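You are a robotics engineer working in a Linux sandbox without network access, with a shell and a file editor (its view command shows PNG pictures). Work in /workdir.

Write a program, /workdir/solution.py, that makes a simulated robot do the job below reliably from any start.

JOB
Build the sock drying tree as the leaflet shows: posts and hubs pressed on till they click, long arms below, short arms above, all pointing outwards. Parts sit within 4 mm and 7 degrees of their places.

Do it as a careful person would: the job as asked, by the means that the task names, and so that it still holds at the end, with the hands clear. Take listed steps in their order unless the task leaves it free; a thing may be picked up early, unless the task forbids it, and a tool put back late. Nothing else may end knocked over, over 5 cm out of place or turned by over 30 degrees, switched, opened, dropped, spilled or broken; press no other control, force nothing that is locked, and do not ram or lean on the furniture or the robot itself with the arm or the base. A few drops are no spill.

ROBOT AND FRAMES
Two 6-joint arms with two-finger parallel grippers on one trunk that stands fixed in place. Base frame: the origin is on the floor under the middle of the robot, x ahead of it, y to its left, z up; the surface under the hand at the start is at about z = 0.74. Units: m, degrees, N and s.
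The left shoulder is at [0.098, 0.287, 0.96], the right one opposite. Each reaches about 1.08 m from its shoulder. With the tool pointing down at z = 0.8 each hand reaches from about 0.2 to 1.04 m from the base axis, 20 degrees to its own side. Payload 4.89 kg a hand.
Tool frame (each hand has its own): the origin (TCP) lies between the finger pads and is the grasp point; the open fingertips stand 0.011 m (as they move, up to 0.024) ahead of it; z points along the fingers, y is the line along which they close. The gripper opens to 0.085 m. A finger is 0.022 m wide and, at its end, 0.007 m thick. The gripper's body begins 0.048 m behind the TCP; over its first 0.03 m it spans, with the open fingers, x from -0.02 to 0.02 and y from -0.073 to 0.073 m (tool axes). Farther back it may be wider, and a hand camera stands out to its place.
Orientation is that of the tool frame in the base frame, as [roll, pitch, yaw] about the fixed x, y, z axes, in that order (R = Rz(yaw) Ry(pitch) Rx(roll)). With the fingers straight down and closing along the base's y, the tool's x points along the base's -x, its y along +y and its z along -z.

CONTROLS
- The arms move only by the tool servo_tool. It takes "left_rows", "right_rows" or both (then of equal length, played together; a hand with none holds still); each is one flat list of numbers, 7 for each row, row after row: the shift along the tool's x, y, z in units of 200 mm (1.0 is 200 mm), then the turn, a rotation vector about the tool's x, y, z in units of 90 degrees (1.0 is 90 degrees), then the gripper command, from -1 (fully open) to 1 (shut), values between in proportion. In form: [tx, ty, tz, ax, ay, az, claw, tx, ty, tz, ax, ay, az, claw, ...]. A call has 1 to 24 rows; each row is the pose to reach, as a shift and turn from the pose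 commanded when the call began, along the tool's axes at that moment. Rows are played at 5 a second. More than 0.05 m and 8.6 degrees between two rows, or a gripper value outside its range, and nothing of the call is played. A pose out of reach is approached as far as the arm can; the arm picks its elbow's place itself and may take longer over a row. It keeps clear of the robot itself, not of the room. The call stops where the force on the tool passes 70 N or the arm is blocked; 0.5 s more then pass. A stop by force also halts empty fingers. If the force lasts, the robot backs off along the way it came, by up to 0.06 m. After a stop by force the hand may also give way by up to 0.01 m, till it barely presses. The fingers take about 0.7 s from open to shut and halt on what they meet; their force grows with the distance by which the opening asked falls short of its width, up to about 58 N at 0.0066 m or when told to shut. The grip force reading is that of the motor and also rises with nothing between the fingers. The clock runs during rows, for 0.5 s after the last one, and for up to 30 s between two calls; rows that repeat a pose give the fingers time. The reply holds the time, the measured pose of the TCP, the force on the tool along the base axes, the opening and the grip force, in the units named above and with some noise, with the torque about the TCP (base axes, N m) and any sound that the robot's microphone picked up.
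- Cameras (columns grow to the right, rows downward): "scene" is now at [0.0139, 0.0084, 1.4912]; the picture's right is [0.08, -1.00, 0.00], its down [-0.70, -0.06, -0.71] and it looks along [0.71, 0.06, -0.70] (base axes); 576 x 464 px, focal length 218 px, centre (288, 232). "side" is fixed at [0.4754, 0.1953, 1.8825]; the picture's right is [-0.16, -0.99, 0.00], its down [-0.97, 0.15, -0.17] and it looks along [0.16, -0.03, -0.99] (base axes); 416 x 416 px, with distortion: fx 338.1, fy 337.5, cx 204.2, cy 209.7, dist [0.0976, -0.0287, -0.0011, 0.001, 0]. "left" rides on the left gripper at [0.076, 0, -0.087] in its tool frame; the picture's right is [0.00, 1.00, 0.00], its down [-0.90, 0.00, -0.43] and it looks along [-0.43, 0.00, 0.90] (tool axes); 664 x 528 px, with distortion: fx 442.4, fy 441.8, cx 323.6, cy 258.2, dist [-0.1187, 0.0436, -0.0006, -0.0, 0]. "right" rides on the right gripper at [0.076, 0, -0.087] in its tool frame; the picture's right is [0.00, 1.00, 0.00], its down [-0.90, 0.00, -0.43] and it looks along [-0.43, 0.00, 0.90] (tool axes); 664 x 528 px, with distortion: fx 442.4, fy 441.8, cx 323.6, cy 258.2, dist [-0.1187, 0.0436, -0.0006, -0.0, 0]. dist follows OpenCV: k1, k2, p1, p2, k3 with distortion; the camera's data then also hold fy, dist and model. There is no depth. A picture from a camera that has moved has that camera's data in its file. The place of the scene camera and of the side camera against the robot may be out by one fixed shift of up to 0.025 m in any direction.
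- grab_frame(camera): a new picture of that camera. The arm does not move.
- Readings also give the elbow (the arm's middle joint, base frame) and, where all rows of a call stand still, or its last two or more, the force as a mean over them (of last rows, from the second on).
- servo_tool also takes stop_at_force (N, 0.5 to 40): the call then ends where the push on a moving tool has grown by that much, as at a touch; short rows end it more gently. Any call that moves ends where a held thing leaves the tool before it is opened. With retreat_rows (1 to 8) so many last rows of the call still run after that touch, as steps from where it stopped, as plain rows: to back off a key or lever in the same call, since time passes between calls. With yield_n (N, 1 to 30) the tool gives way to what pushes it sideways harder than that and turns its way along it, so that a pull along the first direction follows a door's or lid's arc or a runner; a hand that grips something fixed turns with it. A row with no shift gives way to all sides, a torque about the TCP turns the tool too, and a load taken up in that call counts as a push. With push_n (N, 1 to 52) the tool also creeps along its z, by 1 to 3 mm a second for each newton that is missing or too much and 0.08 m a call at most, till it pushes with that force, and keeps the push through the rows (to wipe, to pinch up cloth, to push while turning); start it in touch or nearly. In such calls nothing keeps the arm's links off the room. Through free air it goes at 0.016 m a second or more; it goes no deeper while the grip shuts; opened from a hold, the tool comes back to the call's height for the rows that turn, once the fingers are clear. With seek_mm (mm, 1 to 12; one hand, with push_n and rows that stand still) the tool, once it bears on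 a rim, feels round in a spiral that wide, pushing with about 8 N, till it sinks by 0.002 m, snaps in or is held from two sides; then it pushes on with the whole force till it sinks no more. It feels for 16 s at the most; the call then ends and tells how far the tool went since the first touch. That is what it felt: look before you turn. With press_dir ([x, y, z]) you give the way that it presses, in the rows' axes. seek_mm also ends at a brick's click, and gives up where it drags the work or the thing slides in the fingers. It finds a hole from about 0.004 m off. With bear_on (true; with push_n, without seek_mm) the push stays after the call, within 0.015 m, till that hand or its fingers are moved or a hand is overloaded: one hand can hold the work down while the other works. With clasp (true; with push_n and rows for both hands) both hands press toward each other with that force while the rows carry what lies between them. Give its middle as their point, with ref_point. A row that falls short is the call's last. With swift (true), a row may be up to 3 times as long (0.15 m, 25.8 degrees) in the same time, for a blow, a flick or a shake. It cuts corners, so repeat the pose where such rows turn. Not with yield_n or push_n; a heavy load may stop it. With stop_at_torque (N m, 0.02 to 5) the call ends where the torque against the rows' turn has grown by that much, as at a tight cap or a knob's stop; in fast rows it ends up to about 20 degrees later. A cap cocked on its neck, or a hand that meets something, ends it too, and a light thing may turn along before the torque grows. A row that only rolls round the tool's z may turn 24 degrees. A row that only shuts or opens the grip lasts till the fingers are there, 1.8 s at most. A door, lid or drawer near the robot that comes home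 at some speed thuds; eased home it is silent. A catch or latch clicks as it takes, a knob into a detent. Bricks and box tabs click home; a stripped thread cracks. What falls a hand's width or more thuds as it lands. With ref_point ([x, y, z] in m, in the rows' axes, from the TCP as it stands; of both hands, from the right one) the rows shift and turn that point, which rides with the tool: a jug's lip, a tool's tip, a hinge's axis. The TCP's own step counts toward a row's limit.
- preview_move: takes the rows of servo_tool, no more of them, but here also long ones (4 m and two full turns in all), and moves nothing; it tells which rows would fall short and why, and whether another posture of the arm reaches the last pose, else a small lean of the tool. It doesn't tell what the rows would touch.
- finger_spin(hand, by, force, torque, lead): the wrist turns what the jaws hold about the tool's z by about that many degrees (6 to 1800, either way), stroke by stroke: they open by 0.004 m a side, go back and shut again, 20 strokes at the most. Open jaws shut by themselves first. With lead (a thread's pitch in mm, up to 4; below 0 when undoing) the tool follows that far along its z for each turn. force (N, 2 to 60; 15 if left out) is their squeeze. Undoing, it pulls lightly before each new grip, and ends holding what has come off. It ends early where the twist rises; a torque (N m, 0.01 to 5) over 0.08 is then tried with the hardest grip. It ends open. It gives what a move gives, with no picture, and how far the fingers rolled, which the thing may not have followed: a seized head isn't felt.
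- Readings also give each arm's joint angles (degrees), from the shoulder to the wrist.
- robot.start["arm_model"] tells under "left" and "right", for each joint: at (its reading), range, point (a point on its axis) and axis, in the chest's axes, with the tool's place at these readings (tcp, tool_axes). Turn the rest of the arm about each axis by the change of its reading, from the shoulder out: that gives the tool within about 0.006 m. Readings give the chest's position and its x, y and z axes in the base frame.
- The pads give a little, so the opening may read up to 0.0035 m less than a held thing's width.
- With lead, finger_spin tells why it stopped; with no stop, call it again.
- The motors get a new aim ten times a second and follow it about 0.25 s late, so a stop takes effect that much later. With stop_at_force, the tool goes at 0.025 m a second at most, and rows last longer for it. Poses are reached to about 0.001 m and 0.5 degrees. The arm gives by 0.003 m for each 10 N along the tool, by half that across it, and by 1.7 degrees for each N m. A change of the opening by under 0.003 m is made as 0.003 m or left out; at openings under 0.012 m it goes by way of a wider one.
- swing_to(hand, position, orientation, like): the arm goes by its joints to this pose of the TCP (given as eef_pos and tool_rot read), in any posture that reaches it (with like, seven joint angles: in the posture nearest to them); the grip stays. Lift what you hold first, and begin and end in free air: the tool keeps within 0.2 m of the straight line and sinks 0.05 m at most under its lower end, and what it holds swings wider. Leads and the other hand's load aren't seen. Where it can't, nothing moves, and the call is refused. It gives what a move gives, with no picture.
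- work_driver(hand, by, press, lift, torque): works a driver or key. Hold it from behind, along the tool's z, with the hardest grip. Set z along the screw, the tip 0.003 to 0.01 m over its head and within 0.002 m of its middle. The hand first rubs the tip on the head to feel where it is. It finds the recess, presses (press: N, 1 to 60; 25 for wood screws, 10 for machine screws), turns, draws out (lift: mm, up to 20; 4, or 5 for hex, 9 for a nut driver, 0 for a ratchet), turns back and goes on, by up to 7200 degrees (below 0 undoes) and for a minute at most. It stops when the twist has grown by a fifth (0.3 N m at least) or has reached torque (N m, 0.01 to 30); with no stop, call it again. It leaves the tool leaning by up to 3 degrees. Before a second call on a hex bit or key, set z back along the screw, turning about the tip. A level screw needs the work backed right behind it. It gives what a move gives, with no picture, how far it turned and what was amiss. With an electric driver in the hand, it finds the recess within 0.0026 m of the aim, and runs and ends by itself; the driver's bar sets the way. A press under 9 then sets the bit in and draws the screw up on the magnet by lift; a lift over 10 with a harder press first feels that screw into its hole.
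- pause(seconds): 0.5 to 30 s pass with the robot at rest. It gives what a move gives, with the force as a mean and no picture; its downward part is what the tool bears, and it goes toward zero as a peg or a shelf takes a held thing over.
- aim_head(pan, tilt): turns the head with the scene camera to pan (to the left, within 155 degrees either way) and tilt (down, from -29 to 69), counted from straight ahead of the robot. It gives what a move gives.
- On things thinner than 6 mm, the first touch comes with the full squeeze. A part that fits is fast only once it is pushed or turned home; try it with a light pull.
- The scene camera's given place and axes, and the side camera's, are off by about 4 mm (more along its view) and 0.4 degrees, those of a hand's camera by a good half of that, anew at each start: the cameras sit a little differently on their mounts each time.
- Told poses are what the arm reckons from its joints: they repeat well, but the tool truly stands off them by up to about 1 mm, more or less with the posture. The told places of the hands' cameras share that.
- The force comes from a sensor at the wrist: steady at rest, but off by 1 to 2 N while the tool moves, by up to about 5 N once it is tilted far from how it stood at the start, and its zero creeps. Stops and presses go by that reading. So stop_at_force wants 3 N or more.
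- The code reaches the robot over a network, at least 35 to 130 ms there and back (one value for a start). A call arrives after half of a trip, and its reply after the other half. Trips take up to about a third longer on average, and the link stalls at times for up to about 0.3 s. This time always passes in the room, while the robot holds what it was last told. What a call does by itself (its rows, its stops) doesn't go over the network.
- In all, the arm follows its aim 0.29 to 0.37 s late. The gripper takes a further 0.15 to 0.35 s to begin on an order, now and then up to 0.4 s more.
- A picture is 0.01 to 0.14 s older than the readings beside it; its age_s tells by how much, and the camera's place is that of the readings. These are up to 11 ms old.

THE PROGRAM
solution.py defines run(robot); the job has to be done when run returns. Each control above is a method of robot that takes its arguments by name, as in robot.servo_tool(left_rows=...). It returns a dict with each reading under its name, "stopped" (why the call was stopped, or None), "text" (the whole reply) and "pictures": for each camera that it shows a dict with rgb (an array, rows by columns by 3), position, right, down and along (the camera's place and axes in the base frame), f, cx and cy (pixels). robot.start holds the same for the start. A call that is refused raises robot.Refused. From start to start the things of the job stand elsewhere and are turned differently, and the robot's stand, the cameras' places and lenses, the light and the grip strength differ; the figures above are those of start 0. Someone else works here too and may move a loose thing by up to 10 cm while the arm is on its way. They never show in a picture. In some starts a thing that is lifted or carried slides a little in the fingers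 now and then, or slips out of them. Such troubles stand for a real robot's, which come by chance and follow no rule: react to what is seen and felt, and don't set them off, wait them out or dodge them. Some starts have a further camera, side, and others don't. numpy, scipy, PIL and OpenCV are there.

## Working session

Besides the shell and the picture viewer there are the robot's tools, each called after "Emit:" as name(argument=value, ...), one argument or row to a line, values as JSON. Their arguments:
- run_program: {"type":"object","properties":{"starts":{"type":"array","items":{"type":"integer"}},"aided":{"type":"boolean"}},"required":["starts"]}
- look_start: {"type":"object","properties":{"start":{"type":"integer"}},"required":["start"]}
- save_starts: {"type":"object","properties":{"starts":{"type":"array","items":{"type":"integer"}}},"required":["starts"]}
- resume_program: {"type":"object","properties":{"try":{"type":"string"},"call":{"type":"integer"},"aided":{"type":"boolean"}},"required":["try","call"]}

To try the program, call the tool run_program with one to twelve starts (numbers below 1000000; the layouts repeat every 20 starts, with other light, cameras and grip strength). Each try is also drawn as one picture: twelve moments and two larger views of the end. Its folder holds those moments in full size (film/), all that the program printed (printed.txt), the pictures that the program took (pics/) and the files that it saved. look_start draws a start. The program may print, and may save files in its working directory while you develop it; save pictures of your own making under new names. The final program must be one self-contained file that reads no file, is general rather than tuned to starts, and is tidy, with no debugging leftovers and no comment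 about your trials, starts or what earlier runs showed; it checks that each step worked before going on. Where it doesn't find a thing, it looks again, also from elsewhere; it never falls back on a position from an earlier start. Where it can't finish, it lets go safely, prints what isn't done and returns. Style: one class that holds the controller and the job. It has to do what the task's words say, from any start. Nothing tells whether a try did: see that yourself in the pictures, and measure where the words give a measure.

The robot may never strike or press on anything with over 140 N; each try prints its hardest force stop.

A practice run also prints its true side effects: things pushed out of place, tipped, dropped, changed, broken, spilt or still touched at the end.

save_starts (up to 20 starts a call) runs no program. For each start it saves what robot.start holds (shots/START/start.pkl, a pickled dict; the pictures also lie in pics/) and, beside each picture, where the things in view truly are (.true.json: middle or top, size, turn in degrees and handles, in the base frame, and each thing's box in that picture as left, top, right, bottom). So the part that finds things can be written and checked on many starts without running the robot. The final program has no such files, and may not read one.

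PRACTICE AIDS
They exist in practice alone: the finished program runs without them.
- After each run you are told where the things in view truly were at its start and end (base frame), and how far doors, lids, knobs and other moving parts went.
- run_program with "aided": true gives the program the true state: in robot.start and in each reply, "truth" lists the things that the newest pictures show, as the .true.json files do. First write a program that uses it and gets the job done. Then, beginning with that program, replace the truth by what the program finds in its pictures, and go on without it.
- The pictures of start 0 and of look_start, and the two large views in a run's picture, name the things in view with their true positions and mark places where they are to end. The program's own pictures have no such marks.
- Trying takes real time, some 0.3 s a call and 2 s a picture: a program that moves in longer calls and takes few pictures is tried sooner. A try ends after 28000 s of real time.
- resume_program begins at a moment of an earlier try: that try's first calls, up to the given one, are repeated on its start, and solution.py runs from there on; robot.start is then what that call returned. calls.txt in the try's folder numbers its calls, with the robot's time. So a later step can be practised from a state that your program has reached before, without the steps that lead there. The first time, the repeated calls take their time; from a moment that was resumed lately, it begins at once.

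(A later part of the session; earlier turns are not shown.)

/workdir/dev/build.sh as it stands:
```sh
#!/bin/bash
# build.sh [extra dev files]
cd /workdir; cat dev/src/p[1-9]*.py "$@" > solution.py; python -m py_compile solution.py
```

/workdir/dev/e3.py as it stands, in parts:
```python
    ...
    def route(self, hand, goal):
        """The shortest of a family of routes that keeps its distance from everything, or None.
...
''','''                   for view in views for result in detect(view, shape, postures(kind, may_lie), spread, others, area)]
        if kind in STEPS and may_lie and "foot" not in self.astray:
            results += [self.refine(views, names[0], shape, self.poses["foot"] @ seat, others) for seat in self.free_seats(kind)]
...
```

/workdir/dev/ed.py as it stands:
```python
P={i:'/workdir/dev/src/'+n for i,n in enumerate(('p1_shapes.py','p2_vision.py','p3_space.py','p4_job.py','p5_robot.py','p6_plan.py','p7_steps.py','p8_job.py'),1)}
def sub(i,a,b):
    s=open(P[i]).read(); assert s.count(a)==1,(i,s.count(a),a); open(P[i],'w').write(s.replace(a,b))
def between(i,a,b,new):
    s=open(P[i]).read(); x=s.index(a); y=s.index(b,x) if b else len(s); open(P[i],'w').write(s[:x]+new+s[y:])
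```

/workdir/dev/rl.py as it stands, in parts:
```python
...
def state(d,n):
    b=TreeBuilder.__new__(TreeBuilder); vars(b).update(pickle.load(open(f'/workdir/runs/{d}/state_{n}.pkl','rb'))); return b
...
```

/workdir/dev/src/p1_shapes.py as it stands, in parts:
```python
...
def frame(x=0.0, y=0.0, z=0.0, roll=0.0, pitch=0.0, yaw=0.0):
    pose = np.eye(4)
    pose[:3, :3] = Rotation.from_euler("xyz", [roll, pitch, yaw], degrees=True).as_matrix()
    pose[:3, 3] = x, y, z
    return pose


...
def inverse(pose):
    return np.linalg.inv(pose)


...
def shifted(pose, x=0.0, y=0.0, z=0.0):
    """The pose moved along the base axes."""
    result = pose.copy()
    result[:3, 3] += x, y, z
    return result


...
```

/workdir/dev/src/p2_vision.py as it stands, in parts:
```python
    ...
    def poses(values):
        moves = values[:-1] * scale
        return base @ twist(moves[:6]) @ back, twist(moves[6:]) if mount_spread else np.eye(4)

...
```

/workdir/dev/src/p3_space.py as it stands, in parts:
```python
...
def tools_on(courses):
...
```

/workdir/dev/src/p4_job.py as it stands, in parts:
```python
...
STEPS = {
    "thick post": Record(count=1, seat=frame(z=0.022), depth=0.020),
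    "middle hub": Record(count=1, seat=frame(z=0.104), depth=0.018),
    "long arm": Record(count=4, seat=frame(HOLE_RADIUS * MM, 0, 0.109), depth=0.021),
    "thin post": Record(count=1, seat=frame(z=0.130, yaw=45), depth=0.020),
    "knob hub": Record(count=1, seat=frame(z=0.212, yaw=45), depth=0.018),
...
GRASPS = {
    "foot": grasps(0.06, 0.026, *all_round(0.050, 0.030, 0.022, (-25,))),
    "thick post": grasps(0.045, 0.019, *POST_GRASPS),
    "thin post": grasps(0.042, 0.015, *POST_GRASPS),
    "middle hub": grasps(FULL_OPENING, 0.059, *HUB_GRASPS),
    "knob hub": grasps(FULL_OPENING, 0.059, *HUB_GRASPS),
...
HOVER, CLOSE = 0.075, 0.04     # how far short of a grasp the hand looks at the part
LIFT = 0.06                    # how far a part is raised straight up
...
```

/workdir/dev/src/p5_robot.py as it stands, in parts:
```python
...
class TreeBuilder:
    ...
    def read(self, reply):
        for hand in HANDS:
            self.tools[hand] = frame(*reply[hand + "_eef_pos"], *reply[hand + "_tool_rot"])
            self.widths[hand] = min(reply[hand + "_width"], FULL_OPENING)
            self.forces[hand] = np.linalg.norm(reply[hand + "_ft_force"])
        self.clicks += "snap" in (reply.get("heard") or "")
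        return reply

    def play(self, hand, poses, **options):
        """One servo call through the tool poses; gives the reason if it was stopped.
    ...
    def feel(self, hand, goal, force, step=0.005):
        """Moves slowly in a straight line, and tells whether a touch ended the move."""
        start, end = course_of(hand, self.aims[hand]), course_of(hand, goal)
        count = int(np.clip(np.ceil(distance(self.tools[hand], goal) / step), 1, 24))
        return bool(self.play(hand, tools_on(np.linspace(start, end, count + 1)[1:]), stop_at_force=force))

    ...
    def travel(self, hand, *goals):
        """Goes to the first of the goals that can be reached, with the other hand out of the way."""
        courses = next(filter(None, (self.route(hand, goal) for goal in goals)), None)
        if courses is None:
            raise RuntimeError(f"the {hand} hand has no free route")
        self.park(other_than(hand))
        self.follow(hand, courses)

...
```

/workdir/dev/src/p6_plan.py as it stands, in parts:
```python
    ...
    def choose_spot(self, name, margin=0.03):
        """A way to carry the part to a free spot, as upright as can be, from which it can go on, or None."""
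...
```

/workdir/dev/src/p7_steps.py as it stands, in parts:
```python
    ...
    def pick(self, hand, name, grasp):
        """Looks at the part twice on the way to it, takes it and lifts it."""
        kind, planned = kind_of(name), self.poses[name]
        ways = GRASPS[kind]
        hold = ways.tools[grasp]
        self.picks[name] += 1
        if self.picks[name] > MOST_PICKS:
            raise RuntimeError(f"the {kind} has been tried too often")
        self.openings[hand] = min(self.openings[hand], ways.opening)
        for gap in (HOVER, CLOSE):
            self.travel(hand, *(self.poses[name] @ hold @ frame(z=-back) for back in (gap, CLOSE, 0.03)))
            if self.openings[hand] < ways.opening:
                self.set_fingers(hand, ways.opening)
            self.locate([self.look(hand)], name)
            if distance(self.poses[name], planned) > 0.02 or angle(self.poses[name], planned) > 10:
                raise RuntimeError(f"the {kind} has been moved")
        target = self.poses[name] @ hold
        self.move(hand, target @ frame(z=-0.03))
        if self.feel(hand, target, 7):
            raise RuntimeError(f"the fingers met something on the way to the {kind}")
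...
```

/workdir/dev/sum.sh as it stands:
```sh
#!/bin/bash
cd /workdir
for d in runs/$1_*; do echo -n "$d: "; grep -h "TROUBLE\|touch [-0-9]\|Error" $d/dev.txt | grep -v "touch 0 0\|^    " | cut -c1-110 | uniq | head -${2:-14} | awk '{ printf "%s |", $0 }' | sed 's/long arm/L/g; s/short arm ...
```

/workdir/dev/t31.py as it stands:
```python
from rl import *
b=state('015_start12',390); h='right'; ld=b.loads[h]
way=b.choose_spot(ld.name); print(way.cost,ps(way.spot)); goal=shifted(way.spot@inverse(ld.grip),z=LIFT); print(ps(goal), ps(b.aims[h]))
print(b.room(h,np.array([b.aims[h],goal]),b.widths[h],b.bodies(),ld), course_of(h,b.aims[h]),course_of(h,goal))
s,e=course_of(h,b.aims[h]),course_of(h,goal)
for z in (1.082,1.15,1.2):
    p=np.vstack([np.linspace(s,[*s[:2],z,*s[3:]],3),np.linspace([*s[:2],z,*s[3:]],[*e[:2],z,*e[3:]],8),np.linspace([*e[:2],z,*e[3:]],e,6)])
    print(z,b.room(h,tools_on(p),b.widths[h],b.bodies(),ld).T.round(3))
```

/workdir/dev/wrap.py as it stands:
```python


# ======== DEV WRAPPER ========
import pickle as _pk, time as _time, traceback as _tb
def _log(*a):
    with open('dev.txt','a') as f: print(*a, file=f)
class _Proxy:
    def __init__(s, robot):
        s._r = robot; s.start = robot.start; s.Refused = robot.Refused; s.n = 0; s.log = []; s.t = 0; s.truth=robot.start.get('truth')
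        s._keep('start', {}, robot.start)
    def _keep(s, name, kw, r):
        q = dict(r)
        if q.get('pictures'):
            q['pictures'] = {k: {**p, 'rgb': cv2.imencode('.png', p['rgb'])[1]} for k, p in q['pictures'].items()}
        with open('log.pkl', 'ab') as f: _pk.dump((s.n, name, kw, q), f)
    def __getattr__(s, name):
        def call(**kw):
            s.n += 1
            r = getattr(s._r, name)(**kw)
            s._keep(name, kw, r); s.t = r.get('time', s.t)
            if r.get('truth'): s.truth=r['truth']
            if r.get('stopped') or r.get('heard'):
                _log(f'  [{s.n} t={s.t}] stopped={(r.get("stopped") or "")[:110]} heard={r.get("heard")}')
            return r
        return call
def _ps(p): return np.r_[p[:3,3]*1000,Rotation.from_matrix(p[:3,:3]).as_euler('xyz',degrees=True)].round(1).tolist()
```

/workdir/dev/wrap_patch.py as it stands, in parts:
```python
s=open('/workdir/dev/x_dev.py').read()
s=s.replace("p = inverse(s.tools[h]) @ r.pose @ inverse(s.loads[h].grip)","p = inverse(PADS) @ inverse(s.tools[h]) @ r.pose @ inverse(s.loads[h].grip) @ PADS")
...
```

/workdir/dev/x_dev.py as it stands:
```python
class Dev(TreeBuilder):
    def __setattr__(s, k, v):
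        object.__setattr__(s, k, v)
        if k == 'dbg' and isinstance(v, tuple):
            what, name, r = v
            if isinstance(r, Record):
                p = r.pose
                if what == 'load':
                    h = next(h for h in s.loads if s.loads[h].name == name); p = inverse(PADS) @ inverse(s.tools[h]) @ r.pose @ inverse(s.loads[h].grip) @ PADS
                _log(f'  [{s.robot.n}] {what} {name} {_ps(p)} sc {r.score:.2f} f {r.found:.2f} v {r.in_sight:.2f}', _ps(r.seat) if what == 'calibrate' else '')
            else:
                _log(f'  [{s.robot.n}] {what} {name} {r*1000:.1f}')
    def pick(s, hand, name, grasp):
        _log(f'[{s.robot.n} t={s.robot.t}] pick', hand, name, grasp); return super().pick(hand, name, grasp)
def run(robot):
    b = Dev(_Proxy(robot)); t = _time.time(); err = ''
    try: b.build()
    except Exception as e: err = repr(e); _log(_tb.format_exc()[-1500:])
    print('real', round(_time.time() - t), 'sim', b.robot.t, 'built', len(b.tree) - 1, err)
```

```bash
cd /workdir/dev; cat > e4.py <<'EOF'
from ed import *
sub(5,'if kind in STEPS and may_lie and "foot" not in self.astray:','if kind in STEPS and may_lie and "foot" in self.poses:')
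sub(7,'''        for gap in (HOVER, CLOSE):
            self.travel(hand, *(self.poses[name] @ hold @ frame(z=-back) for back in (gap, CLOSE, 0.03)))
''','''        for backs in ((HOVER, CLOSE, 0.03, 2 * HOVER), (CLOSE, 0.03)):
            self.travel(hand, *(self.poses[name] @ hold @ frame(z=-back) for back in backs))
''')
sub(5,'''/ step), 1, 24))
        return bool(self.play(hand, tools_on(np.linspace(start, end, count + 1)[1:]), stop_at_force=force))''','''/ step), 1, 23))
        courses = np.vstack([np.linspace(start, end, count + 1)[1:], end])
        return bool(self.play(hand, tools_on(courses), stop_at_force=force))''')
s=open('x_dev.py').read()
s=s.replace("def run(robot):","""_log0 = _log
def _log(*a):
    _log0(*a)
    if a[0] == 'TROUBLE' and _B[0].setbacks < 12:
        _pk.dump({k: v for k, v in vars(_B[0]).items() if k not in ('robot', 'dbg')}, open(f'state_{a[1]}.pkl', 'wb'))
_B = []
def run(robot):""").replace("t = _time.time(); err","_B[:] = [b]; t = _time.time(); err")
open('x_dev.py','w').write(s)
EOF
python e4.py; python t31.py 2>&1 | head -3; cat > t34.py <<'EOF'
from rl import *
b=state('015_start12',390); h='right'; ld=b.loads[h]
way=b.choose_spot(ld.name); goal=shifted(way.spot@inverse(ld.grip),z=LIFT)
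t=time.time(); print(b.route(h,goal),time.time()-t)
ld.grip=inverse(GRASPS['short arm'].tools[0]); b.aims[h]=frame(.76,-.183,.835,180,0,116.2)
t=time.time(); print(b.route(h,frame(.5717,.0255,1.0295,180,0,-.7)),time.time()-t)
EOF
python t34.py; rm -rf ../runs/00* ../runs/01[0-3]*; cd ..; dev/build.sh dev/wrap.py dev/x_dev.py
```

```text
0.6890450343850852 [ 580.   -217.75  740.      0.      0.     90.  ]
[ 580.04 -189.96  826.34  179.95   41.29  -90.04] [ 521.66   26.46 1082.33  179.95   -0.05   -0.7 ]
[[0.0432 0.04   0.2639]
[array([ 0.5217,  0.0265,  1.0823, -0.0009, -0.0009,  3.1294]), array([ 0.5217,  0.0265,  1.0823, -0.0009, -0.0009,  3.1294]), array([ 0.58  , -0.19  ,  1.0823,  0.7206,  0.0004,  1.5704]), array([ 0.58  , -0.19  ,  0.8263,  0.7206,  0.0004,  1.5704])] 2.3778955936431885
[array([ 0.76  , -0.183 ,  0.835 ,  0.    , -0.    , -1.1135]), array([ 0.76  , -0.183 ,  1.0995,  0.    , -0.    , -1.1135]), array([ 0.5717,  0.0255,  1.0995, -0.    ,  0.    ,  3.1294]), array([ 0.5717,  0.0255,  1.0295, -0.    ,  0.    ,  3.1294])] 0.1056218147277832
```

Emit:
run_program(
  starts=[0,1,10,12,13,14,15,16,17,18,19],
  aided=true,
)

```text
start 0: the program ran to its end; ended at 986 s after 461 calls; force stops 0; side effects: none; picture: runs/016_start0/film.png
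truly, at the start (base frame, m): round foot middle [0.752, 0.089, 0.761], turned 3.0 degrees; long arm middle [0.707, 0.323, 0.757], turned -2.0 degrees; long arm middle [0.594, 0.128, 0.757], turned -69.0 degrees; long arm middle [0.61, 0.479, 0.757], turned 84.0 degrees; long arm middle [0.818, 0.51, 0.757], turned -44.0 degrees; short arm middle [0.726, -0.175, 0.757], turned -81.0 degrees; short arm middle [0.89, -0.141, 0.757], turned -59.0 degrees; short arm middle [0.634, -0.233, 0.757], turned 109.0 degrees; short arm middle [0.802, -0.418, 0.757], turned -8.0 degrees; thick post middle [0.923, 0.295, 0.79], turned -122.0 degrees; middle hub middle [0.895, -0.005, 0.763], turned -176.0 degrees; thin post middle [0.888, 0.241, 0.79], turned -167.0 degrees; knob hub middle [0.879, -0.3, 0.766], turned -56.0 degrees; post holder middle [0.906, 0.268, 0.752], turned -122.0 degrees
truly, at the end (base frame, m): round foot middle [0.691, 0.1, 0.761], turned 60.0 degrees; long arm middle [0.742, 0.191, 0.865], turned 61.0 degrees; long arm middle [0.782, 0.049, 0.865], turned -29.0 degrees; long arm middle [0.6, 0.151, 0.865], turned 151.0 degrees; long arm middle [0.64, 0.009, 0.865], turned -119.0 degrees; short arm middle [0.669, 0.176, 0.974], turned 106.0 degrees; short arm middle [0.615, 0.078, 0.974], turned -164.0 degrees; short arm middle [0.768, 0.121, 0.974], turned 16.0 degrees; short arm middle [0.713, 0.023, 0.974], turned -74.0 degrees; thick post middle [0.691, 0.1, 0.812], turned 60.0 degrees; middle hub middle [0.691, 0.1, 0.867], turned 151.0 degrees; thin post middle [0.691, 0.1, 0.92], turned 61.0 degrees; knob hub middle [0.691, 0.1, 0.978], turned 61.0 degrees; brown carton back bottom flap middle [0.56, -0.691, 0.865], turned to 0.1 degrees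 (shut 90.0, open 0.0); brown carton back wall middle [0.651, -0.691, 0.865], turned to 90.0 degrees (shut 90.0, open 0.0); brown carton right bottom flap middle [0.563, -0.83, 0.893], turned to 1.1 degrees (shut 90.0, open 0.0)
truly, parts that move: brown carton back bottom flap turns from 90 (shut) to 0 (open) degrees: 0.1 at the start, 0.1 to 0.1 on the way, 0.1 at the end; brown carton back wall turns from 90 (shut) to 0 (open) degrees: 90 at the start, 90 to 90 on the way, 90 at the end; brown carton back top flap turns from 90 (shut) to 0 (open) degrees: 0.2 at the start, 0.2 to 0.2 on the way, 0.2 at the end; brown carton left bottom flap turns from 90 (shut) to 0 (open) degrees: 1.2 at the start, 1.2 to 1.2 on the way, 1.2 at the end; brown carton right bottom flap turns from 90 (shut) to 0 (open) degrees: 1.1 at the start, 1.1 to 1.1 on the way, 1.1 at the end
real 1024 sim 985.9 built 12

start 1: the program ran to its end; ended at 775 s after 358 calls; force stops 0; side effects: none; picture: runs/016_start1/film.png
truly, at the start (base frame, m): round foot middle [0.608, 0.14, 0.761], turned -2.0 degrees; long arm middle [0.564, 0.335, 0.757], turned 0.0 degrees; long arm middle [0.536, 0.277, 0.757], turned 167.0 degrees; long arm middle [0.599, 0.493, 0.757], turned 8.0 degrees; long arm middle [0.6, 0.376, 0.757], turned -4.0 degrees; short arm middle [0.661, -0.023, 0.757], turned 44.0 degrees; short arm middle [0.622, -0.33, 0.757], turned -158.0 degrees; short arm middle [0.501, -0.203, 0.757], turned 134.0 degrees; short arm middle [0.728, -0.198, 0.757], turned -153.0 degrees; thick post middle [0.816, 0.325, 0.79], turned -102.0 degrees; middle hub middle [0.49, -0.077, 0.763], turned 95.0 degrees; thin post middle [0.802, 0.262, 0.79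], turned -147.0 degrees; knob hub middle [0.887, -0.304, 0.766], turned -89.0 degrees; post holder middle [0.809, 0.294, 0.752], turned -102.0 degrees; leaflet middle [0.966, 0.04, 0.873], turned -92.0 degrees
truly, at the end (base frame, m): round foot middle [0.616, 0.1, 0.761], turned 45.0 degrees; long arm middle [0.69, 0.027, 0.865], turned -45.0 degrees; long arm middle [0.69, 0.174, 0.865], turned 45.0 degrees; long arm middle [0.542, 0.173, 0.865], turned 135.0 degrees; long arm middle [0.543, 0.026, 0.865], turned -135.0 degrees; short arm middle [0.696, 0.101, 0.974], turned 1.0 degrees; short arm middle [0.537, 0.099, 0.974], turned -179.0 degrees; short arm middle [0.617, 0.021, 0.974], turned -89.0 degrees; short arm middle [0.615, 0.179, 0.974], turned 91.0 degrees; thick post middle [0.616, 0.1, 0.812], turned 46.0 degrees; middle hub middle [0.616, 0.1, 0.867], turned 45.0 degrees; thin post middle [0.616, 0.1, 0.92], turned 46.0 degrees; knob hub middle [0.616, 0.1, 0.978], turned -44.0 degrees; brown carton back bottom flap middle [0.46, -0.741, 0.865], turned to 0.1 degrees (shut 90.0, open 0.0); brown carton back wall middle [0.551, -0.741, 0.865], turned to 90.0 degrees (shut 90.0, open 0.0); brown carton back top flap middle [0.642, -0.741, 0.865], turned to 0.2 degrees (shut 90.0, open 0.0)
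truly, parts that move: brown carton back bottom flap turns from 90 (shut) to 0 (open) degrees: 0.1 at the start, 0.1 to 0.1 on the way, 0.1 at the end; brown carton back wall turns from 90 (shut) to 0 (open) degrees: 90 at the start, 90 to 90 on the way, 90 at the end; brown carton back top flap turns from 90 (shut) to 0 (open) degrees: 0.2 at the start, 0.2 to 0.2 on the way, 0.2 at the end; brown carton left bottom flap turns from 90 (shut) to 0 (open) degrees: 1.2 at the start, 1.2 to 1.2 on the way, 1.2 at the end
real 856 sim 775.4 built 12

start 10: the program ran to its end; ended at 710 s after 349 calls; force stops 0; side effects: none; picture: runs/016_start10/film.png
truly, at the start (base frame, m): round foot middle [0.488, 0.064, 0.761], turned 78.0 degrees; long arm middle [0.421, 0.259, 0.757], turned -7.0 degrees; long arm middle [0.683, 0.211, 0.757], turned 7.0 degrees; long arm middle [0.567, 0.476, 0.757], turned 8.0 degrees; long arm middle [0.544, 0.357, 0.757], turned -8.0 degrees; short arm middle [0.357, -0.071, 0.757], turned 91.0 degrees; short arm middle [0.456, -0.317, 0.757], turned 137.0 degrees; short arm middle [0.437, -0.469, 0.757], turned -16.0 degrees; short arm middle [0.453, -0.407, 0.757], turned 4.0 degrees; thick post middle [0.688, 0.358, 0.79], turned -72.0 degrees; middle hub middle [0.534, -0.212, 0.763], turned 104.0 degrees; thin post middle [0.707, 0.297, 0.79], turned -117.0 degrees; knob hub middle [0.638, -0.468, 0.766], turned -28.0 degrees; post holder middle [0.698, 0.327, 0.752], turned -72.0 degrees; leaflet middle [0.793, -0.076, 0.873], turned -73.0 degrees
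truly, at the end (base frame, m): round foot middle [0.541, -0.026, 0.761], turned 45.0 degrees; long arm middle [0.468, 0.049, 0.865], turned 134.0 degrees; long arm middle [0.616, 0.048, 0.865], turned 44.0 degrees; long arm middle [0.467, -0.099, 0.865], turned -136.0 degrees; long arm middle [0.614, -0.1, 0.865], turned -46.0 degrees; short arm middle [0.462, -0.025, 0.974], turned 180.0 degrees; short arm middle [0.54, -0.105, 0.974], turned -90.0 degrees; short arm middle [0.621, -0.026, 0.974], turned 0.0 degrees; short arm middle [0.542, 0.054, 0.974], turned 90.0 degrees; thick post middle [0.541, -0.026, 0.812], turned 45.0 degrees; middle hub middle [0.541, -0.026, 0.867], turned 134.0 degrees; thin post middle [0.541, -0.026, 0.92], turned 44.0 degrees; knob hub middle [0.541, -0.026, 0.978], turned 45.0 degrees; brown carton back wall middle [0.451, -0.741, 0.865], turned to 90.0 degrees (shut 90.0, open 0.0); brown carton back bottom flap middle [0.36, -0.741, 0.865], turned to 0.1 degrees (shut 90.0, open 0.0); brown carton back top flap middle [0.542, -0.741, 0.865], turned to 0.2 degrees (shut 90.0, open 0.0)
truly, parts that move: brown carton back wall turns from 90 (shut) to 0 (open) degrees: 90 at the start, 90 to 90 on the way, 90 at the end; brown carton back bottom flap turns from 90 (shut) to 0 (open) degrees: 0.1 at the start, 0.1 to 0.1 on the way, 0.1 at the end; brown carton back top flap turns from 90 (shut) to 0 (open) degrees: 0.2 at the start, 0.2 to 0.2 on the way, 0.2 at the end; brown carton left wall turns from 90 (shut) to 0 (open) degrees: 90 at the start, 90 to 90 on the way, 90 at the end; brown carton left top flap turns from 90 (shut) to 0 (open) degrees: 0.7 at the start, 0.7 to 0.7 on the way, 0.7 at the end; brown carton left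 bottom flap turns from 90 (shut) to 0 (open) degrees: 1.2 at the start, 1.2 to 1.2 on the way, 1.2 at the end
real 764 sim 710.2 built 12

start 12: the program ran to its end; ended at 1047 s after 490 calls; force stops 0; side effects: none; picture: runs/016_start12/film.png
truly, at the start (base frame, m): round foot middle [0.788, 0.167, 0.761], turned 24.0 degrees; long arm middle [0.657, 0.369, 0.757], turned 1.0 degrees; long arm middle [0.607, 0.232, 0.757], turned 116.0 degrees; long arm middle [0.728, 0.628, 0.757], turned 172.0 degrees; long arm middle [0.677, 0.518, 0.757], turned 163.0 degrees; short arm middle [0.771, -0.206, 0.757], turned -64.0 degrees; short arm middle [0.671, -0.072, 0.757], turned 7.0 degrees; short arm middle [0.682, -0.189, 0.757], turned 68.0 degrees; short arm middle [0.738, -0.308, 0.757], turned -8.0 degrees; thick post middle [0.814, 0.448, 0.79], turned -92.0 degrees; middle hub middle [0.923, -0.046, 0.763], turned 8.0 degrees; thin post middle [0.812, 0.385, 0.79], turned -137.0 degrees; knob hub middle [0.977, -0.143, 0.766], turned 99.0 degrees; post holder middle [0.813, 0.416, 0.752], turned -92.0 degrees
truly, at the end (base frame, m): round foot middle [0.691, 0.024, 0.761], turned 75.0 degrees; long arm middle [0.719, 0.124, 0.865], turned 74.0 degrees; long arm middle [0.591, 0.052, 0.865], turned 164.0 degrees; long arm middle [0.792, -0.005, 0.865], turned -16.0 degrees; long arm middle [0.663, -0.077, 0.865], turned -106.0 degrees; short arm middle [0.621, -0.014, 0.974], turned -151.0 degrees; short arm middle [0.761, 0.062, 0.974], turned 29.0 degrees; short arm middle [0.653, 0.094, 0.974], turned 119.0 degrees; short arm middle [0.73, -0.046, 0.974], turned -61.0 degrees; thick post middle [0.691, 0.024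, 0.812], turned -16.0 degrees; middle hub middle [0.691, 0.024, 0.867], turned 74.0 degrees; thin post middle [0.691, 0.024, 0.92], turned 74.0 degrees; knob hub middle [0.691, 0.024, 0.978], turned 164.0 degrees; brown carton back bottom flap middle [0.56, -0.641, 0.865], turned to 0.1 degrees (shut 90.0, open 0.0); brown carton back wall middle [0.651, -0.641, 0.865], turned to 90.0 degrees (shut 90.0, open 0.0); brown carton right bottom flap middle [0.563, -0.78, 0.893], turned to 1.1 degrees (shut 90.0, open 0.0)
truly, parts that move: brown carton back bottom flap turns from 90 (shut) to 0 (open) degrees: 0.1 at the start, 0.1 to 0.1 on the way, 0.1 at the end; brown carton back wall turns from 90 (shut) to 0 (open) degrees: 90 at the start, 90 to 90 on the way, 90 at the end; brown carton back top flap turns from 90 (shut) to 0 (open) degrees: 0.2 at the start, 0.2 to 0.2 on the way, 0.2 at the end; brown carton left bottom flap turns from 90 (shut) to 0 (open) degrees: 1.2 at the start, 1.2 to 1.2 on the way, 1.2 at the end; brown carton right bottom flap turns from 90 (shut) to 0 (open) degrees: 1.1 at the start, 1.1 to 1.1 on the way, 1.1 at the end
real 1076 sim 1046.8 built 12

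start 13: the program ran to its end; ended at 904 s after 398 calls; force stops 0; side effects: none; picture: runs/016_start13/film.png
truly, at the start (base frame, m): round foot middle [0.823, 0.215, 0.761], turned 86.0 degrees; long arm middle [0.619, 0.297, 0.757], turned -17.0 degrees; long arm middle [0.726, 0.369, 0.757], turned 174.0 degrees; long arm middle [0.62, 0.476, 0.757], turned -10.0 degrees; long arm middle [0.75, 0.423, 0.757], turned 0.0 degrees; short arm middle [0.627, 0.004, 0.757], turned 77.0 degrees; short arm middle [0.825, 0.067, 0.757], turned 25.0 degrees; short arm middle [0.596, -0.128, 0.757], turned 163.0 degrees; short arm middle [0.743, -0.3, 0.757], turned -139.0 degrees; thick post middle [0.921, 0.431, 0.79], turned -105.0 degrees; middle hub middle [0.862, -0.045, 0.763], turned 3.0 degrees; thin post middle [0.905, 0.369, 0.79], turned -150.0 degrees; knob hub middle [0.935, -0.376, 0.766], turned 106.0 degrees; post holder middle [0.913, 0.4, 0.752], turned -105.0 degrees
truly, at the end (base frame, m): round foot middle [0.716, 0.1, 0.761], turned 45.0 degrees; long arm middle [0.642, 0.027, 0.865], turned -135.0 degrees; long arm middle [0.643, 0.174, 0.865], turned 135.0 degrees; long arm middle [0.79, 0.026, 0.865], turned -45.0 degrees; long arm middle [0.79, 0.174, 0.865], turned 45.0 degrees; short arm middle [0.716, 0.18, 0.974], turned 90.0 degrees; short arm middle [0.637, 0.1, 0.974], turned 180.0 degrees; short arm middle [0.795, 0.1, 0.974], turned 0.0 degrees; short arm middle [0.716, 0.021, 0.974], turned -90.0 degrees; thick post middle [0.716, 0.1, 0.812], turned 45.0 degrees; middle hub middle [0.716, 0.1, 0.867], turned 45.0 degrees; thin post middle [0.716, 0.1, 0.92], turned 45.0 degrees; knob hub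 middle [0.716, 0.1, 0.978], turned 135.0 degrees; brown carton back bottom flap middle [0.56, -0.641, 0.865], turned to 0.1 degrees (shut 90.0, open 0.0); brown carton back wall middle [0.651, -0.641, 0.865], turned to 90.0 degrees (shut 90.0, open 0.0); brown carton right bottom flap middle [0.563, -0.78, 0.893], turned to 1.1 degrees (shut 90.0, open 0.0)
truly, parts that move: brown carton back bottom flap turns from 90 (shut) to 0 (open) degrees: 0.1 at the start, 0.1 to 0.1 on the way, 0.1 at the end; brown carton back wall turns from 90 (shut) to 0 (open) degrees: 90 at the start, 90 to 90 on the way, 90 at the end; brown carton back top flap turns from 90 (shut) to 0 (open) degrees: 0.2 at the start, 0.2 to 0.2 on the way, 0.2 at the end; brown carton left bottom flap turns from 90 (shut) to 0 (open) degrees: 1.2 at the start, 1.2 to 1.2 on the way, 1.2 at the end; brown carton left top flap turns from 90 (shut) to 0 (open) degrees: 0.7 at the start, 0.7 to 0.7 on the way, 0.7 at the end; brown carton right bottom flap turns from 90 (shut) to 0 (open) degrees: 1.1 at the start, 1.1 to 1.1 on the way, 1.1 at the end
real 916 sim 903.6 built 12

start 14: the program ran to its end; ended at 785 s after 360 calls; force stops 0; side effects: none; picture: runs/016_start14/film.png
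truly, at the start (base frame, m): round foot middle [0.755, 0.065, 0.761], turned 5.0 degrees; long arm middle [0.659, 0.571, 0.757], turned -178.0 degrees; long arm middle [0.528, 0.181, 0.757], turned -127.0 degrees; long arm middle [0.767, 0.196, 0.757], turned -2.0 degrees; long arm middle [0.54, 0.311, 0.757], turned -16.0 degrees; short arm middle [0.61, -0.115, 0.757], turned -42.0 degrees; short arm middle [0.532, 0.021, 0.757], turned 120.0 degrees; short arm middle [0.484, -0.119, 0.757], turned 33.0 degrees; short arm middle [0.512, -0.259, 0.757], turned 162.0 degrees; thick post middle [0.722, 0.378, 0.79], turned -88.0 degrees; middle hub middle [0.774, -0.203, 0.763], turned -96.0 degrees; thin post middle [0.724, 0.314, 0.79], turned -133.0 degrees; knob hub middle [0.665, -0.254, 0.766], turned 10.0 degrees; post holder middle [0.723, 0.346, 0.752], turned -88.0 degrees
truly, at the end (base frame, m): round foot middle [0.741, 0.075, 0.761], turned 0.0 degrees; long arm middle [0.636, 0.074, 0.865], turned -180.0 degrees; long arm middle [0.74, 0.179, 0.865], turned 90.0 degrees; long arm middle [0.741, -0.029, 0.865], turned -90.0 degrees; long arm middle [0.845, 0.076, 0.865], turned 0.0 degrees; short arm middle [0.685, 0.019, 0.974], turned -135.0 degrees; short arm middle [0.684, 0.131, 0.974], turned 135.0 degrees; short arm middle [0.797, 0.019, 0.974], turned -45.0 degrees; short arm middle [0.797, 0.131, 0.974], turned 45.0 degrees; thick post middle [0.741, 0.075, 0.812], turned 0.0 degrees; middle hub middle [0.741, 0.075, 0.867], turned -90.0 degrees; thin post middle [0.741, 0.075, 0.92], turned 1.0 degrees; knob hub middle [0.741, 0.075, 0.978], turned 0.0 degrees; brown carton back bottom flap middle [0.46, -0.691, 0.865], turned to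 0.1 degrees (shut 90.0, open 0.0); brown carton back wall middle [0.551, -0.691, 0.865], turned to 90.0 degrees (shut 90.0, open 0.0); brown carton back top flap middle [0.642, -0.691, 0.865], turned to 0.2 degrees (shut 90.0, open 0.0)
truly, parts that move: brown carton back bottom flap turns from 90 (shut) to 0 (open) degrees: 0.1 at the start, 0.1 to 0.1 on the way, 0.1 at the end; brown carton back wall turns from 90 (shut) to 0 (open) degrees: 90 at the start, 90 to 90 on the way, 90 at the end; brown carton back top flap turns from 90 (shut) to 0 (open) degrees: 0.2 at the start, 0.2 to 0.2 on the way, 0.2 at the end; brown carton left top flap turns from 90 (shut) to 0 (open) degrees: 0.7 at the start, 0.7 to 0.7 on the way, 0.7 at the end
real 791 sim 785.3 built 12

start 15: the program ran to its end; ended at 841 s after 387 calls; force stops 0; side effects: none; picture: runs/016_start15/film.png
truly, at the start (base frame, m): round foot middle [0.755, 0.05, 0.761], turned -90.0 degrees; long arm middle [0.62, 0.229, 0.757], turned 12.0 degrees; long arm middle [0.882, 0.52, 0.757], turned 49.0 degrees; long arm middle [0.656, 0.364, 0.757], turned 29.0 degrees; long arm middle [0.646, 0.503, 0.757], turned -138.0 degrees; short arm middle [0.588, 0.056, 0.757], turned 75.0 degrees; short arm middle [0.653, -0.107, 0.757], turned -142.0 degrees; short arm middle [0.726, -0.441, 0.757], turned 67.0 degrees; short arm middle [0.803, -0.098, 0.757], turned 3.0 degrees; thick post middle [0.806, 0.31, 0.79], turned -108.0 degrees; middle hub middle [0.889, 0.013, 0.763], turned -16.0 degrees; thin post middle [0.786, 0.249, 0.79], turned -153.0 degrees; knob hub middle [0.71, -0.232, 0.766], turned -124.0 degrees; post holder middle [0.796, 0.279, 0.752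], turned -108.0 degrees
truly, at the end (base frame, m): round foot middle [0.74, -0.076, 0.761], turned -60.0 degrees; long arm middle [0.792, -0.166, 0.865], turned -60.0 degrees; long arm middle [0.689, 0.015, 0.865], turned 120.0 degrees; long arm middle [0.831, -0.024, 0.865], turned 30.0 degrees; long arm middle [0.65, -0.127, 0.865], turned -150.0 degrees; short arm middle [0.664, -0.055, 0.974], turned 165.0 degrees; short arm middle [0.761, 0.001, 0.974], turned 75.0 degrees; short arm middle [0.72, -0.152, 0.974], turned -105.0 degrees; short arm middle [0.817, -0.096, 0.974], turned -15.0 degrees; thick post middle [0.74, -0.076, 0.812], turned 30.0 degrees; middle hub middle [0.74, -0.076, 0.867], turned 30.0 degrees; thin post middle [0.74, -0.076, 0.92], turned 30.0 degrees; knob hub middle [0.74, -0.076, 0.978], turned -60.0 degrees; brown carton back bottom flap middle [0.56, -0.691, 0.865], turned to 0.1 degrees (shut 90.0, open 0.0); brown carton back wall middle [0.651, -0.691, 0.865], turned to 90.0 degrees (shut 90.0, open 0.0); brown carton right bottom flap middle [0.563, -0.83, 0.893], turned to 1.1 degrees (shut 90.0, open 0.0)
truly, parts that move: brown carton back bottom flap turns from 90 (shut) to 0 (open) degrees: 0.1 at the start, 0.1 to 0.1 on the way, 0.1 at the end; brown carton back wall turns from 90 (shut) to 0 (open) degrees: 90 at the start, 90 to 90 on the way, 90 at the end; brown carton back top flap turns from 90 (shut) to 0 (open) degrees: 0.2 at the start, 0.2 to 0.2 on the way, 0.2 at the end; brown carton left top flap turns from 90 (shut) to 0 (open) degrees: 0.7 at the start, 0.7 to 0.7 on the way, 0.7 at the end; brown carton left wall turns from 90 (shut) to 0 (open) degrees: 90 at the start, 90 to 90 on the way, 90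 at the end; brown carton left bottom flap turns from 90 (shut) to 0 (open) degrees: 1.2 at the start, 1.2 to 1.2 on the way, 1.2 at the end; brown carton right bottom flap turns from 90 (shut) to 0 (open) degrees: 1.1 at the start, 1.1 to 1.1 on the way, 1.1 at the end
real 899 sim 841.4 built 12

start 16: the program ran to its end; ended at 2252 s after 982 calls; force stops 0; side effects: none; picture: runs/016_start16/film.png
truly, at the start (base frame, m): round foot middle [0.678, -0.045, 0.761], turned -92.0 degrees; long arm middle [0.605, 0.157, 0.757], turned -109.0 degrees; long arm middle [0.527, -0.052, 0.757], turned -87.0 degrees; long arm middle [0.683, 0.273, 0.757], turned 2.0 degrees; long arm middle [0.611, 0.41, 0.757], turned 146.0 degrees; short arm middle [0.592, -0.529, 0.757], turned 174.0 degrees; short arm middle [0.74, -0.263, 0.757], turned 27.0 degrees; short arm middle [0.57, -0.404, 0.757], turned -162.0 degrees; short arm middle [0.703, -0.197, 0.757], turned -2.0 degrees; thick post middle [0.817, 0.161, 0.79], turned -71.0 degrees; middle hub middle [0.876, -0.164, 0.763], turned -174.0 degrees; thin post middle [0.838, 0.1, 0.79], turned -116.0 degrees; knob hub middle [0.753, -0.525, 0.766], turned -169.0 degrees; post holder middle [0.828, 0.131, 0.752], turned -71.0 degrees; brown carton back wall middle [0.601, -0.791, 0.865], turned to 90.0 degrees (shut 90.0, open 0.0)
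truly, at the end (base frame, m): round foot middle [0.616, 0.175, 0.761], turned -165.0 degrees; long arm middle [0.588, 0.276, 0.865], turned 105.0 degrees; long arm middle [0.516, 0.147, 0.865], turned -165.0 degrees; long arm middle [0.644, 0.075, 0.865], turned -75.0 degrees; long arm middle [0.717, 0.203, 0.865], turned 15.0 degrees; short arm middle [0.62, -0.44, 0.757], turned 0.0 degrees; short arm middle [0.576, 0.107, 0.974], turned -120.0 degrees; short arm middle [0.547, 0.215, 0.973], turned 150.0 degrees; short arm middle [0.656, 0.244, 0.974], turned 60.0 degrees; thick post middle [0.616, 0.175, 0.812], turned 15.0 degrees; middle hub middle [0.616, 0.175, 0.867], turned 105.0 degrees; thin post middle [0.616, 0.175, 0.92], turned 16.0 degrees; knob hub middle [0.616, 0.175, 0.978], turned -165.0 degrees; brown carton left top flap middle [0.688, -0.77, 0.724], turned to 0.7 degrees (shut 90.0, open 0.0); brown carton back wall middle [0.601, -0.791, 0.865], turned to 90.0 degrees (shut 90.0, open 0.0); brown carton back top flap middle [0.692, -0.791, 0.865], turned to 0.2 degrees (shut 90.0, open 0.0)
truly, parts that move: brown carton back wall turns from 90 (shut) to 0 (open) degrees: 90 at the start, 90 to 90 on the way, 90 at the end; brown carton back bottom flap turns from 90 (shut) to 0 (open) degrees: 0.1 at the start, 0.1 to 0.1 on the way, 0.1 at the end; brown carton back top flap turns from 90 (shut) to 0 (open) degrees: 0.2 at the start, 0.2 to 0.2 on the way, 0.2 at the end; brown carton left top flap turns from 90 (shut) to 0 (open) degrees: 0.7 at the start, 0.7 to 0.7 on the way, 0.7 at the end; brown carton left bottom flap turns from 90 (shut) to 0 (open) degrees: 1.2 at the start, 1.2 to 1.2 on the way, 1.2 at the end; brown carton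 left wall turns from 90 (shut) to 0 (open) degrees: 90 at the start, 90 to 90 on the way, 90 at the end
real 2295 sim 2251.4 built 11 RuntimeError('the short arm has been tried too often')

start 17: the program ran to its end; ended at 825 s after 378 calls; force stops 0; side effects: none; picture: runs/016_start17/film.png
truly, at the start (base frame, m): round foot middle [0.699, 0.073, 0.761], turned -5.0 degrees; long arm middle [0.61, 0.254, 0.757], turned 14.0 degrees; long arm middle [0.634, 0.359, 0.757], turned -4.0 degrees; long arm middle [0.804, 0.228, 0.757], turned 7.0 degrees; long arm middle [0.663, 0.53, 0.757], turned 4.0 degrees; short arm middle [0.594, -0.07, 0.757], turned 11.0 degrees; short arm middle [0.564, -0.199, 0.757], turned 27.0 degrees; short arm middle [0.588, -0.365, 0.757], turned 123.0 degrees; short arm middle [0.759, -0.3, 0.757], turned 9.0 degrees; thick post middle [0.788, 0.388, 0.79], turned -67.0 degrees; middle hub middle [0.882, 0.096, 0.763], turned 51.0 degrees; thin post middle [0.813, 0.329, 0.79], turned -112.0 degrees; knob hub middle [0.742, -0.167, 0.766], turned -135.0 degrees; post holder middle [0.8, 0.359, 0.752], turned -67.0 degrees
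truly, at the end (base frame, m): round foot middle [0.716, 0.05, 0.761], turned -60.0 degrees; long arm middle [0.664, 0.141, 0.865], turned 120.0 degrees; long arm middle [0.768, -0.04, 0.865], turned -60.0 degrees; long arm middle [0.626, -0.002, 0.865], turned -150.0 degrees; long arm middle [0.807, 0.102, 0.865], turned 30.0 degrees; short arm middle [0.793, 0.03, 0.974], turned -15.0 degrees; short arm middle [0.737, 0.127, 0.974], turned 75.0 degrees; short arm middle [0.696, -0.027, 0.974], turned -105.0 degrees; short arm middle [0.64, 0.071, 0.974], turned 165.0 degrees; thick post middle [0.716, 0.05, 0.812], turned 30.0 degrees; middle hub middle [0.716, 0.05, 0.867], turned 30.0 degrees; thin post middle [0.716, 0.05, 0.92], turned 30.0 degrees; knob hub middle [0.716, 0.05, 0.978], turned -150.0 degrees; brown carton back bottom flap middle [0.51, -0.691, 0.865], turned to 0.1 degrees (shut 90.0, open 0.0); brown carton back wall middle [0.601, -0.691, 0.865], turned to 90.0 degrees (shut 90.0, open 0.0); brown carton right bottom flap middle [0.513, -0.83, 0.893], turned to 1.1 degrees (shut 90.0, open 0.0)
truly, parts that move: brown carton back bottom flap turns from 90 (shut) to 0 (open) degrees: 0.1 at the start, 0.1 to 0.1 on the way, 0.1 at the end; brown carton back wall turns from 90 (shut) to 0 (open) degrees: 90 at the start, 90 to 90 on the way, 90 at the end; brown carton back top flap turns from 90 (shut) to 0 (open) degrees: 0.2 at the start, 0.2 to 0.2 on the way, 0.2 at the end; brown carton left top flap turns from 90 (shut) to 0 (open) degrees: 0.7 at the start, 0.7 to 0.7 on the way, 0.7 at the end; brown carton left bottom flap turns from 90 (shut) to 0 (open) degrees: 1.2 at the start, 1.2 to 1.2 on the way, 1.2 at the end; brown carton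 right bottom flap turns from 90 (shut) to 0 (open) degrees: 1.1 at the start, 1.1 to 1.1 on the way, 1.1 at the end
real 896 sim 824.8 built 12

start 18: the program ran to its end; ended at 964 s after 433 calls; force stops 0; side effects: none; picture: runs/016_start18/film.png
truly, at the start (base frame, m): round foot middle [0.688, -0.028, 0.761], turned -177.0 degrees; long arm middle [0.602, 0.288, 0.757], turned -15.0 degrees; long arm middle [0.532, 0.123, 0.757], turned 70.0 degrees; long arm middle [0.601, 0.364, 0.757], turned -7.0 degrees; long arm middle [0.514, 0.498, 0.757], turned 174.0 degrees; short arm middle [0.476, -0.055, 0.757], turned -54.0 degrees; short arm middle [0.647, -0.325, 0.757], turned -110.0 degrees; short arm middle [0.519, -0.25, 0.757], turned -28.0 degrees; short arm middle [0.462, -0.154, 0.757], turned 11.0 degrees; thick post middle [0.786, 0.341, 0.79], turned -113.0 degrees; middle hub middle [0.757, -0.443, 0.763], turned -163.0 degrees; thin post middle [0.761, 0.282, 0.79], turned -158.0 degrees; knob hub middle [0.484, -0.42, 0.766], turned -133.0 degrees; post holder middle [0.773, 0.311, 0.752], turned -113.0 degrees; leaflet middle [0.931, -0.068, 0.873], turned -87.0 degrees
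truly, at the end (base frame, m): round foot middle [0.716, -0.025, 0.761], turned -165.0 degrees; long arm middle [0.743, -0.126, 0.865], turned -75.0 degrees; long arm middle [0.688, 0.075, 0.865], turned 105.0 degrees; long arm middle [0.816, 0.004, 0.866], turned 17.0 degrees; long arm middle [0.615, -0.053, 0.865], turned -165.0 degrees; short arm middle [0.755, 0.044, 0.974], turned 60.0 degrees; short arm middle [0.785, -0.064, 0.974], turned -30.0 degrees; short arm middle [0.677, -0.094, 0.974], turned -120.0 degrees; short arm middle [0.646, 0.014, 0.974], turned 150.0 degrees; thick post middle [0.716, -0.025, 0.812], turned 15.0 degrees; middle hub middle [0.716, -0.025, 0.867], turned -165.0 degrees; thin post middle [0.716, -0.025, 0.92], turned -164.0 degrees; knob hub middle [0.715, -0.025, 0.978], turned -165.0 degrees; brown carton back bottom flap middle [0.41, -0.691, 0.865], turned to 0.1 degrees (shut 90.0, open 0.0); brown carton back wall middle [0.501, -0.691, 0.865], turned to 90.0 degrees (shut 90.0, open 0.0); brown carton back top flap middle [0.592, -0.691, 0.865], turned to 0.2 degrees (shut 90.0, open 0.0)
truly, parts that move: brown carton back bottom flap turns from 90 (shut) to 0 (open) degrees: 0.1 at the start, 0.1 to 0.1 on the way, 0.1 at the end; brown carton back wall turns from 90 (shut) to 0 (open) degrees: 90 at the start, 90 to 90 on the way, 90 at the end; brown carton back top flap turns from 90 (shut) to 0 (open) degrees: 0.2 at the start, 0.2 to 0.2 on the way, 0.2 at the end; brown carton left top flap turns from 90 (shut) to 0 (open) degrees: 0.7 at the start, 0.7 to 0.7 on the way, 0.7 at the end; brown carton left bottom flap turns from 90 (shut) to 0 (open) degrees: 1.2 at the start, 1.2 to 1.2 on the way, 1.2 at the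 end
real 946 sim 964.3 built 12

start 19: the program ran to its end; ended at 1079 s after 552 calls; force stops 0; side effects: none; picture: runs/016_start19/film.png
truly, at the start (base frame, m): round foot middle [0.726, -0.038, 0.761], turned 90.0 degrees; long arm middle [0.665, 0.233, 0.757], turned -133.0 degrees; long arm middle [0.719, 0.102, 0.757], turned -16.0 degrees; long arm middle [0.557, 0.065, 0.757], turned -63.0 degrees; long arm middle [0.67, 0.394, 0.757], turned -36.0 degrees; short arm middle [0.551, -0.188, 0.757], turned -157.0 degrees; short arm middle [0.928, -0.306, 0.757], turned -16.0 degrees; short arm middle [0.547, -0.571, 0.757], turned -39.0 degrees; short arm middle [0.543, -0.399, 0.757], turned 6.0 degrees; thick post middle [0.815, 0.34, 0.79], turned -103.0 degrees; middle hub middle [0.67, -0.21, 0.763], turned -171.0 degrees; thin post middle [0.801, 0.278, 0.79], turned -148.0 degrees; knob hub middle [0.773, -0.415, 0.766], turned 31.0 degrees; post holder middle [0.808, 0.309, 0.752], turned -103.0 degrees; leaflet middle [0.998, 0.007, 0.873], turned -88.0 degrees; brown carton back top flap middle [0.692, -0.791, 0.865], turned to 0.2 degrees (shut 90.0, open 0.0)
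truly, at the end (base frame, m): round foot middle [0.768, -0.051, 0.761], turned 150.0 degrees; long arm middle [0.82, 0.039, 0.865], turned 60.0 degrees; long arm middle [0.858, -0.103, 0.865], turned -30.0 degrees; long arm middle [0.677, 0.002, 0.865], turned 150.0 degrees; long arm middle [0.715, -0.141, 0.865], turned -120.0 degrees; short arm middle [0.69, -0.071, 0.973], turned -165.0 degrees; short arm middle [0.787, -0.128, 0.974], turned -75.0 degrees; short arm middle [0.54, -0.52, 0.757], turned -45.0 degrees; short arm middle [0.748, 0.026, 0.974], turned 105.0 degrees; thick post middle [0.768, -0.051, 0.812], turned 60.0 degrees; middle hub middle [0.768, -0.051, 0.867], turned 150.0 degrees; thin post middle [0.767, -0.051, 0.92], turned 60.0 degrees; knob hub middle [0.767, -0.051, 0.978], turned 60.0 degrees; brown carton left bottom flap middle [0.513, -0.77, 0.725], turned to 1.2 degrees (shut 90.0, open 0.0); brown carton back bottom flap middle [0.51, -0.791, 0.865], turned to 0.1 degrees (shut 90.0, open 0.0); brown carton back wall middle [0.601, -0.791, 0.865], turned to 90.0 degrees (shut 90.0, open 0.0)
truly, parts that move: brown carton back top flap turns from 90 (shut) to 0 (open) degrees: 0.2 at the start, 0.2 to 0.2 on the way, 0.2 at the end; brown carton back bottom flap turns from 90 (shut) to 0 (open) degrees: 0.1 at the start, 0.1 to 0.1 on the way, 0.1 at the end; brown carton back wall turns from 90 (shut) to 0 (open) degrees: 90 at the start, 90 to 90 on the way, 90 at the end; brown carton left bottom flap turns from 90 (shut) to 0 (open) degrees: 1.2 at the start, 1.2 to 1.2 on the way, 1.2 at the end; brown carton left wall turns from 90 (shut) to 0 (open) degrees: 90 at the start, 90 to 90 on the way, 90 at the end
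real 1101 sim 1078.5 built 11 RuntimeError('the short arm has been tried too often')
```

```bash
cd /workdir; dev/sum.sh 016 9 | cut -c1-700
```

```text
runs/016_start0: T 185 left hand  held thing left tool|T 227 L has slid far in fingers |T 377 right hand  held thing left tool|T 433 S NW |
runs/016_start1: 
runs/016_start10: 
runs/016_start12: T 138 left hand  held thing left tool|T 370 right hand  held thing left tool|T 410 right hand  held thing left tool|T 458 S has slid far in fingers |
runs/016_start13: 
runs/016_start14: 
runs/016_start15: 
runs/016_start16: T 111 foot NW |T 140 middle hub NW |T 146 middle hub NW |T 152 middle hub NW |T 158 middle hub NW |T 165 middle hub NW |T 171 middle hub NW |T 185 foot NW |T 203 middle hub NW |
runs/016_start17: T 295 S has slid far in fingers |T 330 S NW |
runs/016_start18: T 131 left hand  held thing left tool|T 258 left hand  held thing left tool|
runs/016_start19: T 332 right hand has no free route |T 351 right hand has no free route |T 370 right hand has no free route |T 389 right hand has no free route |T 408 right hand has no free route |T 427 right hand has no free route |T 446 right hand has no free route |T 465 right hand has no free route |T 484 right hand has no free route |
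```

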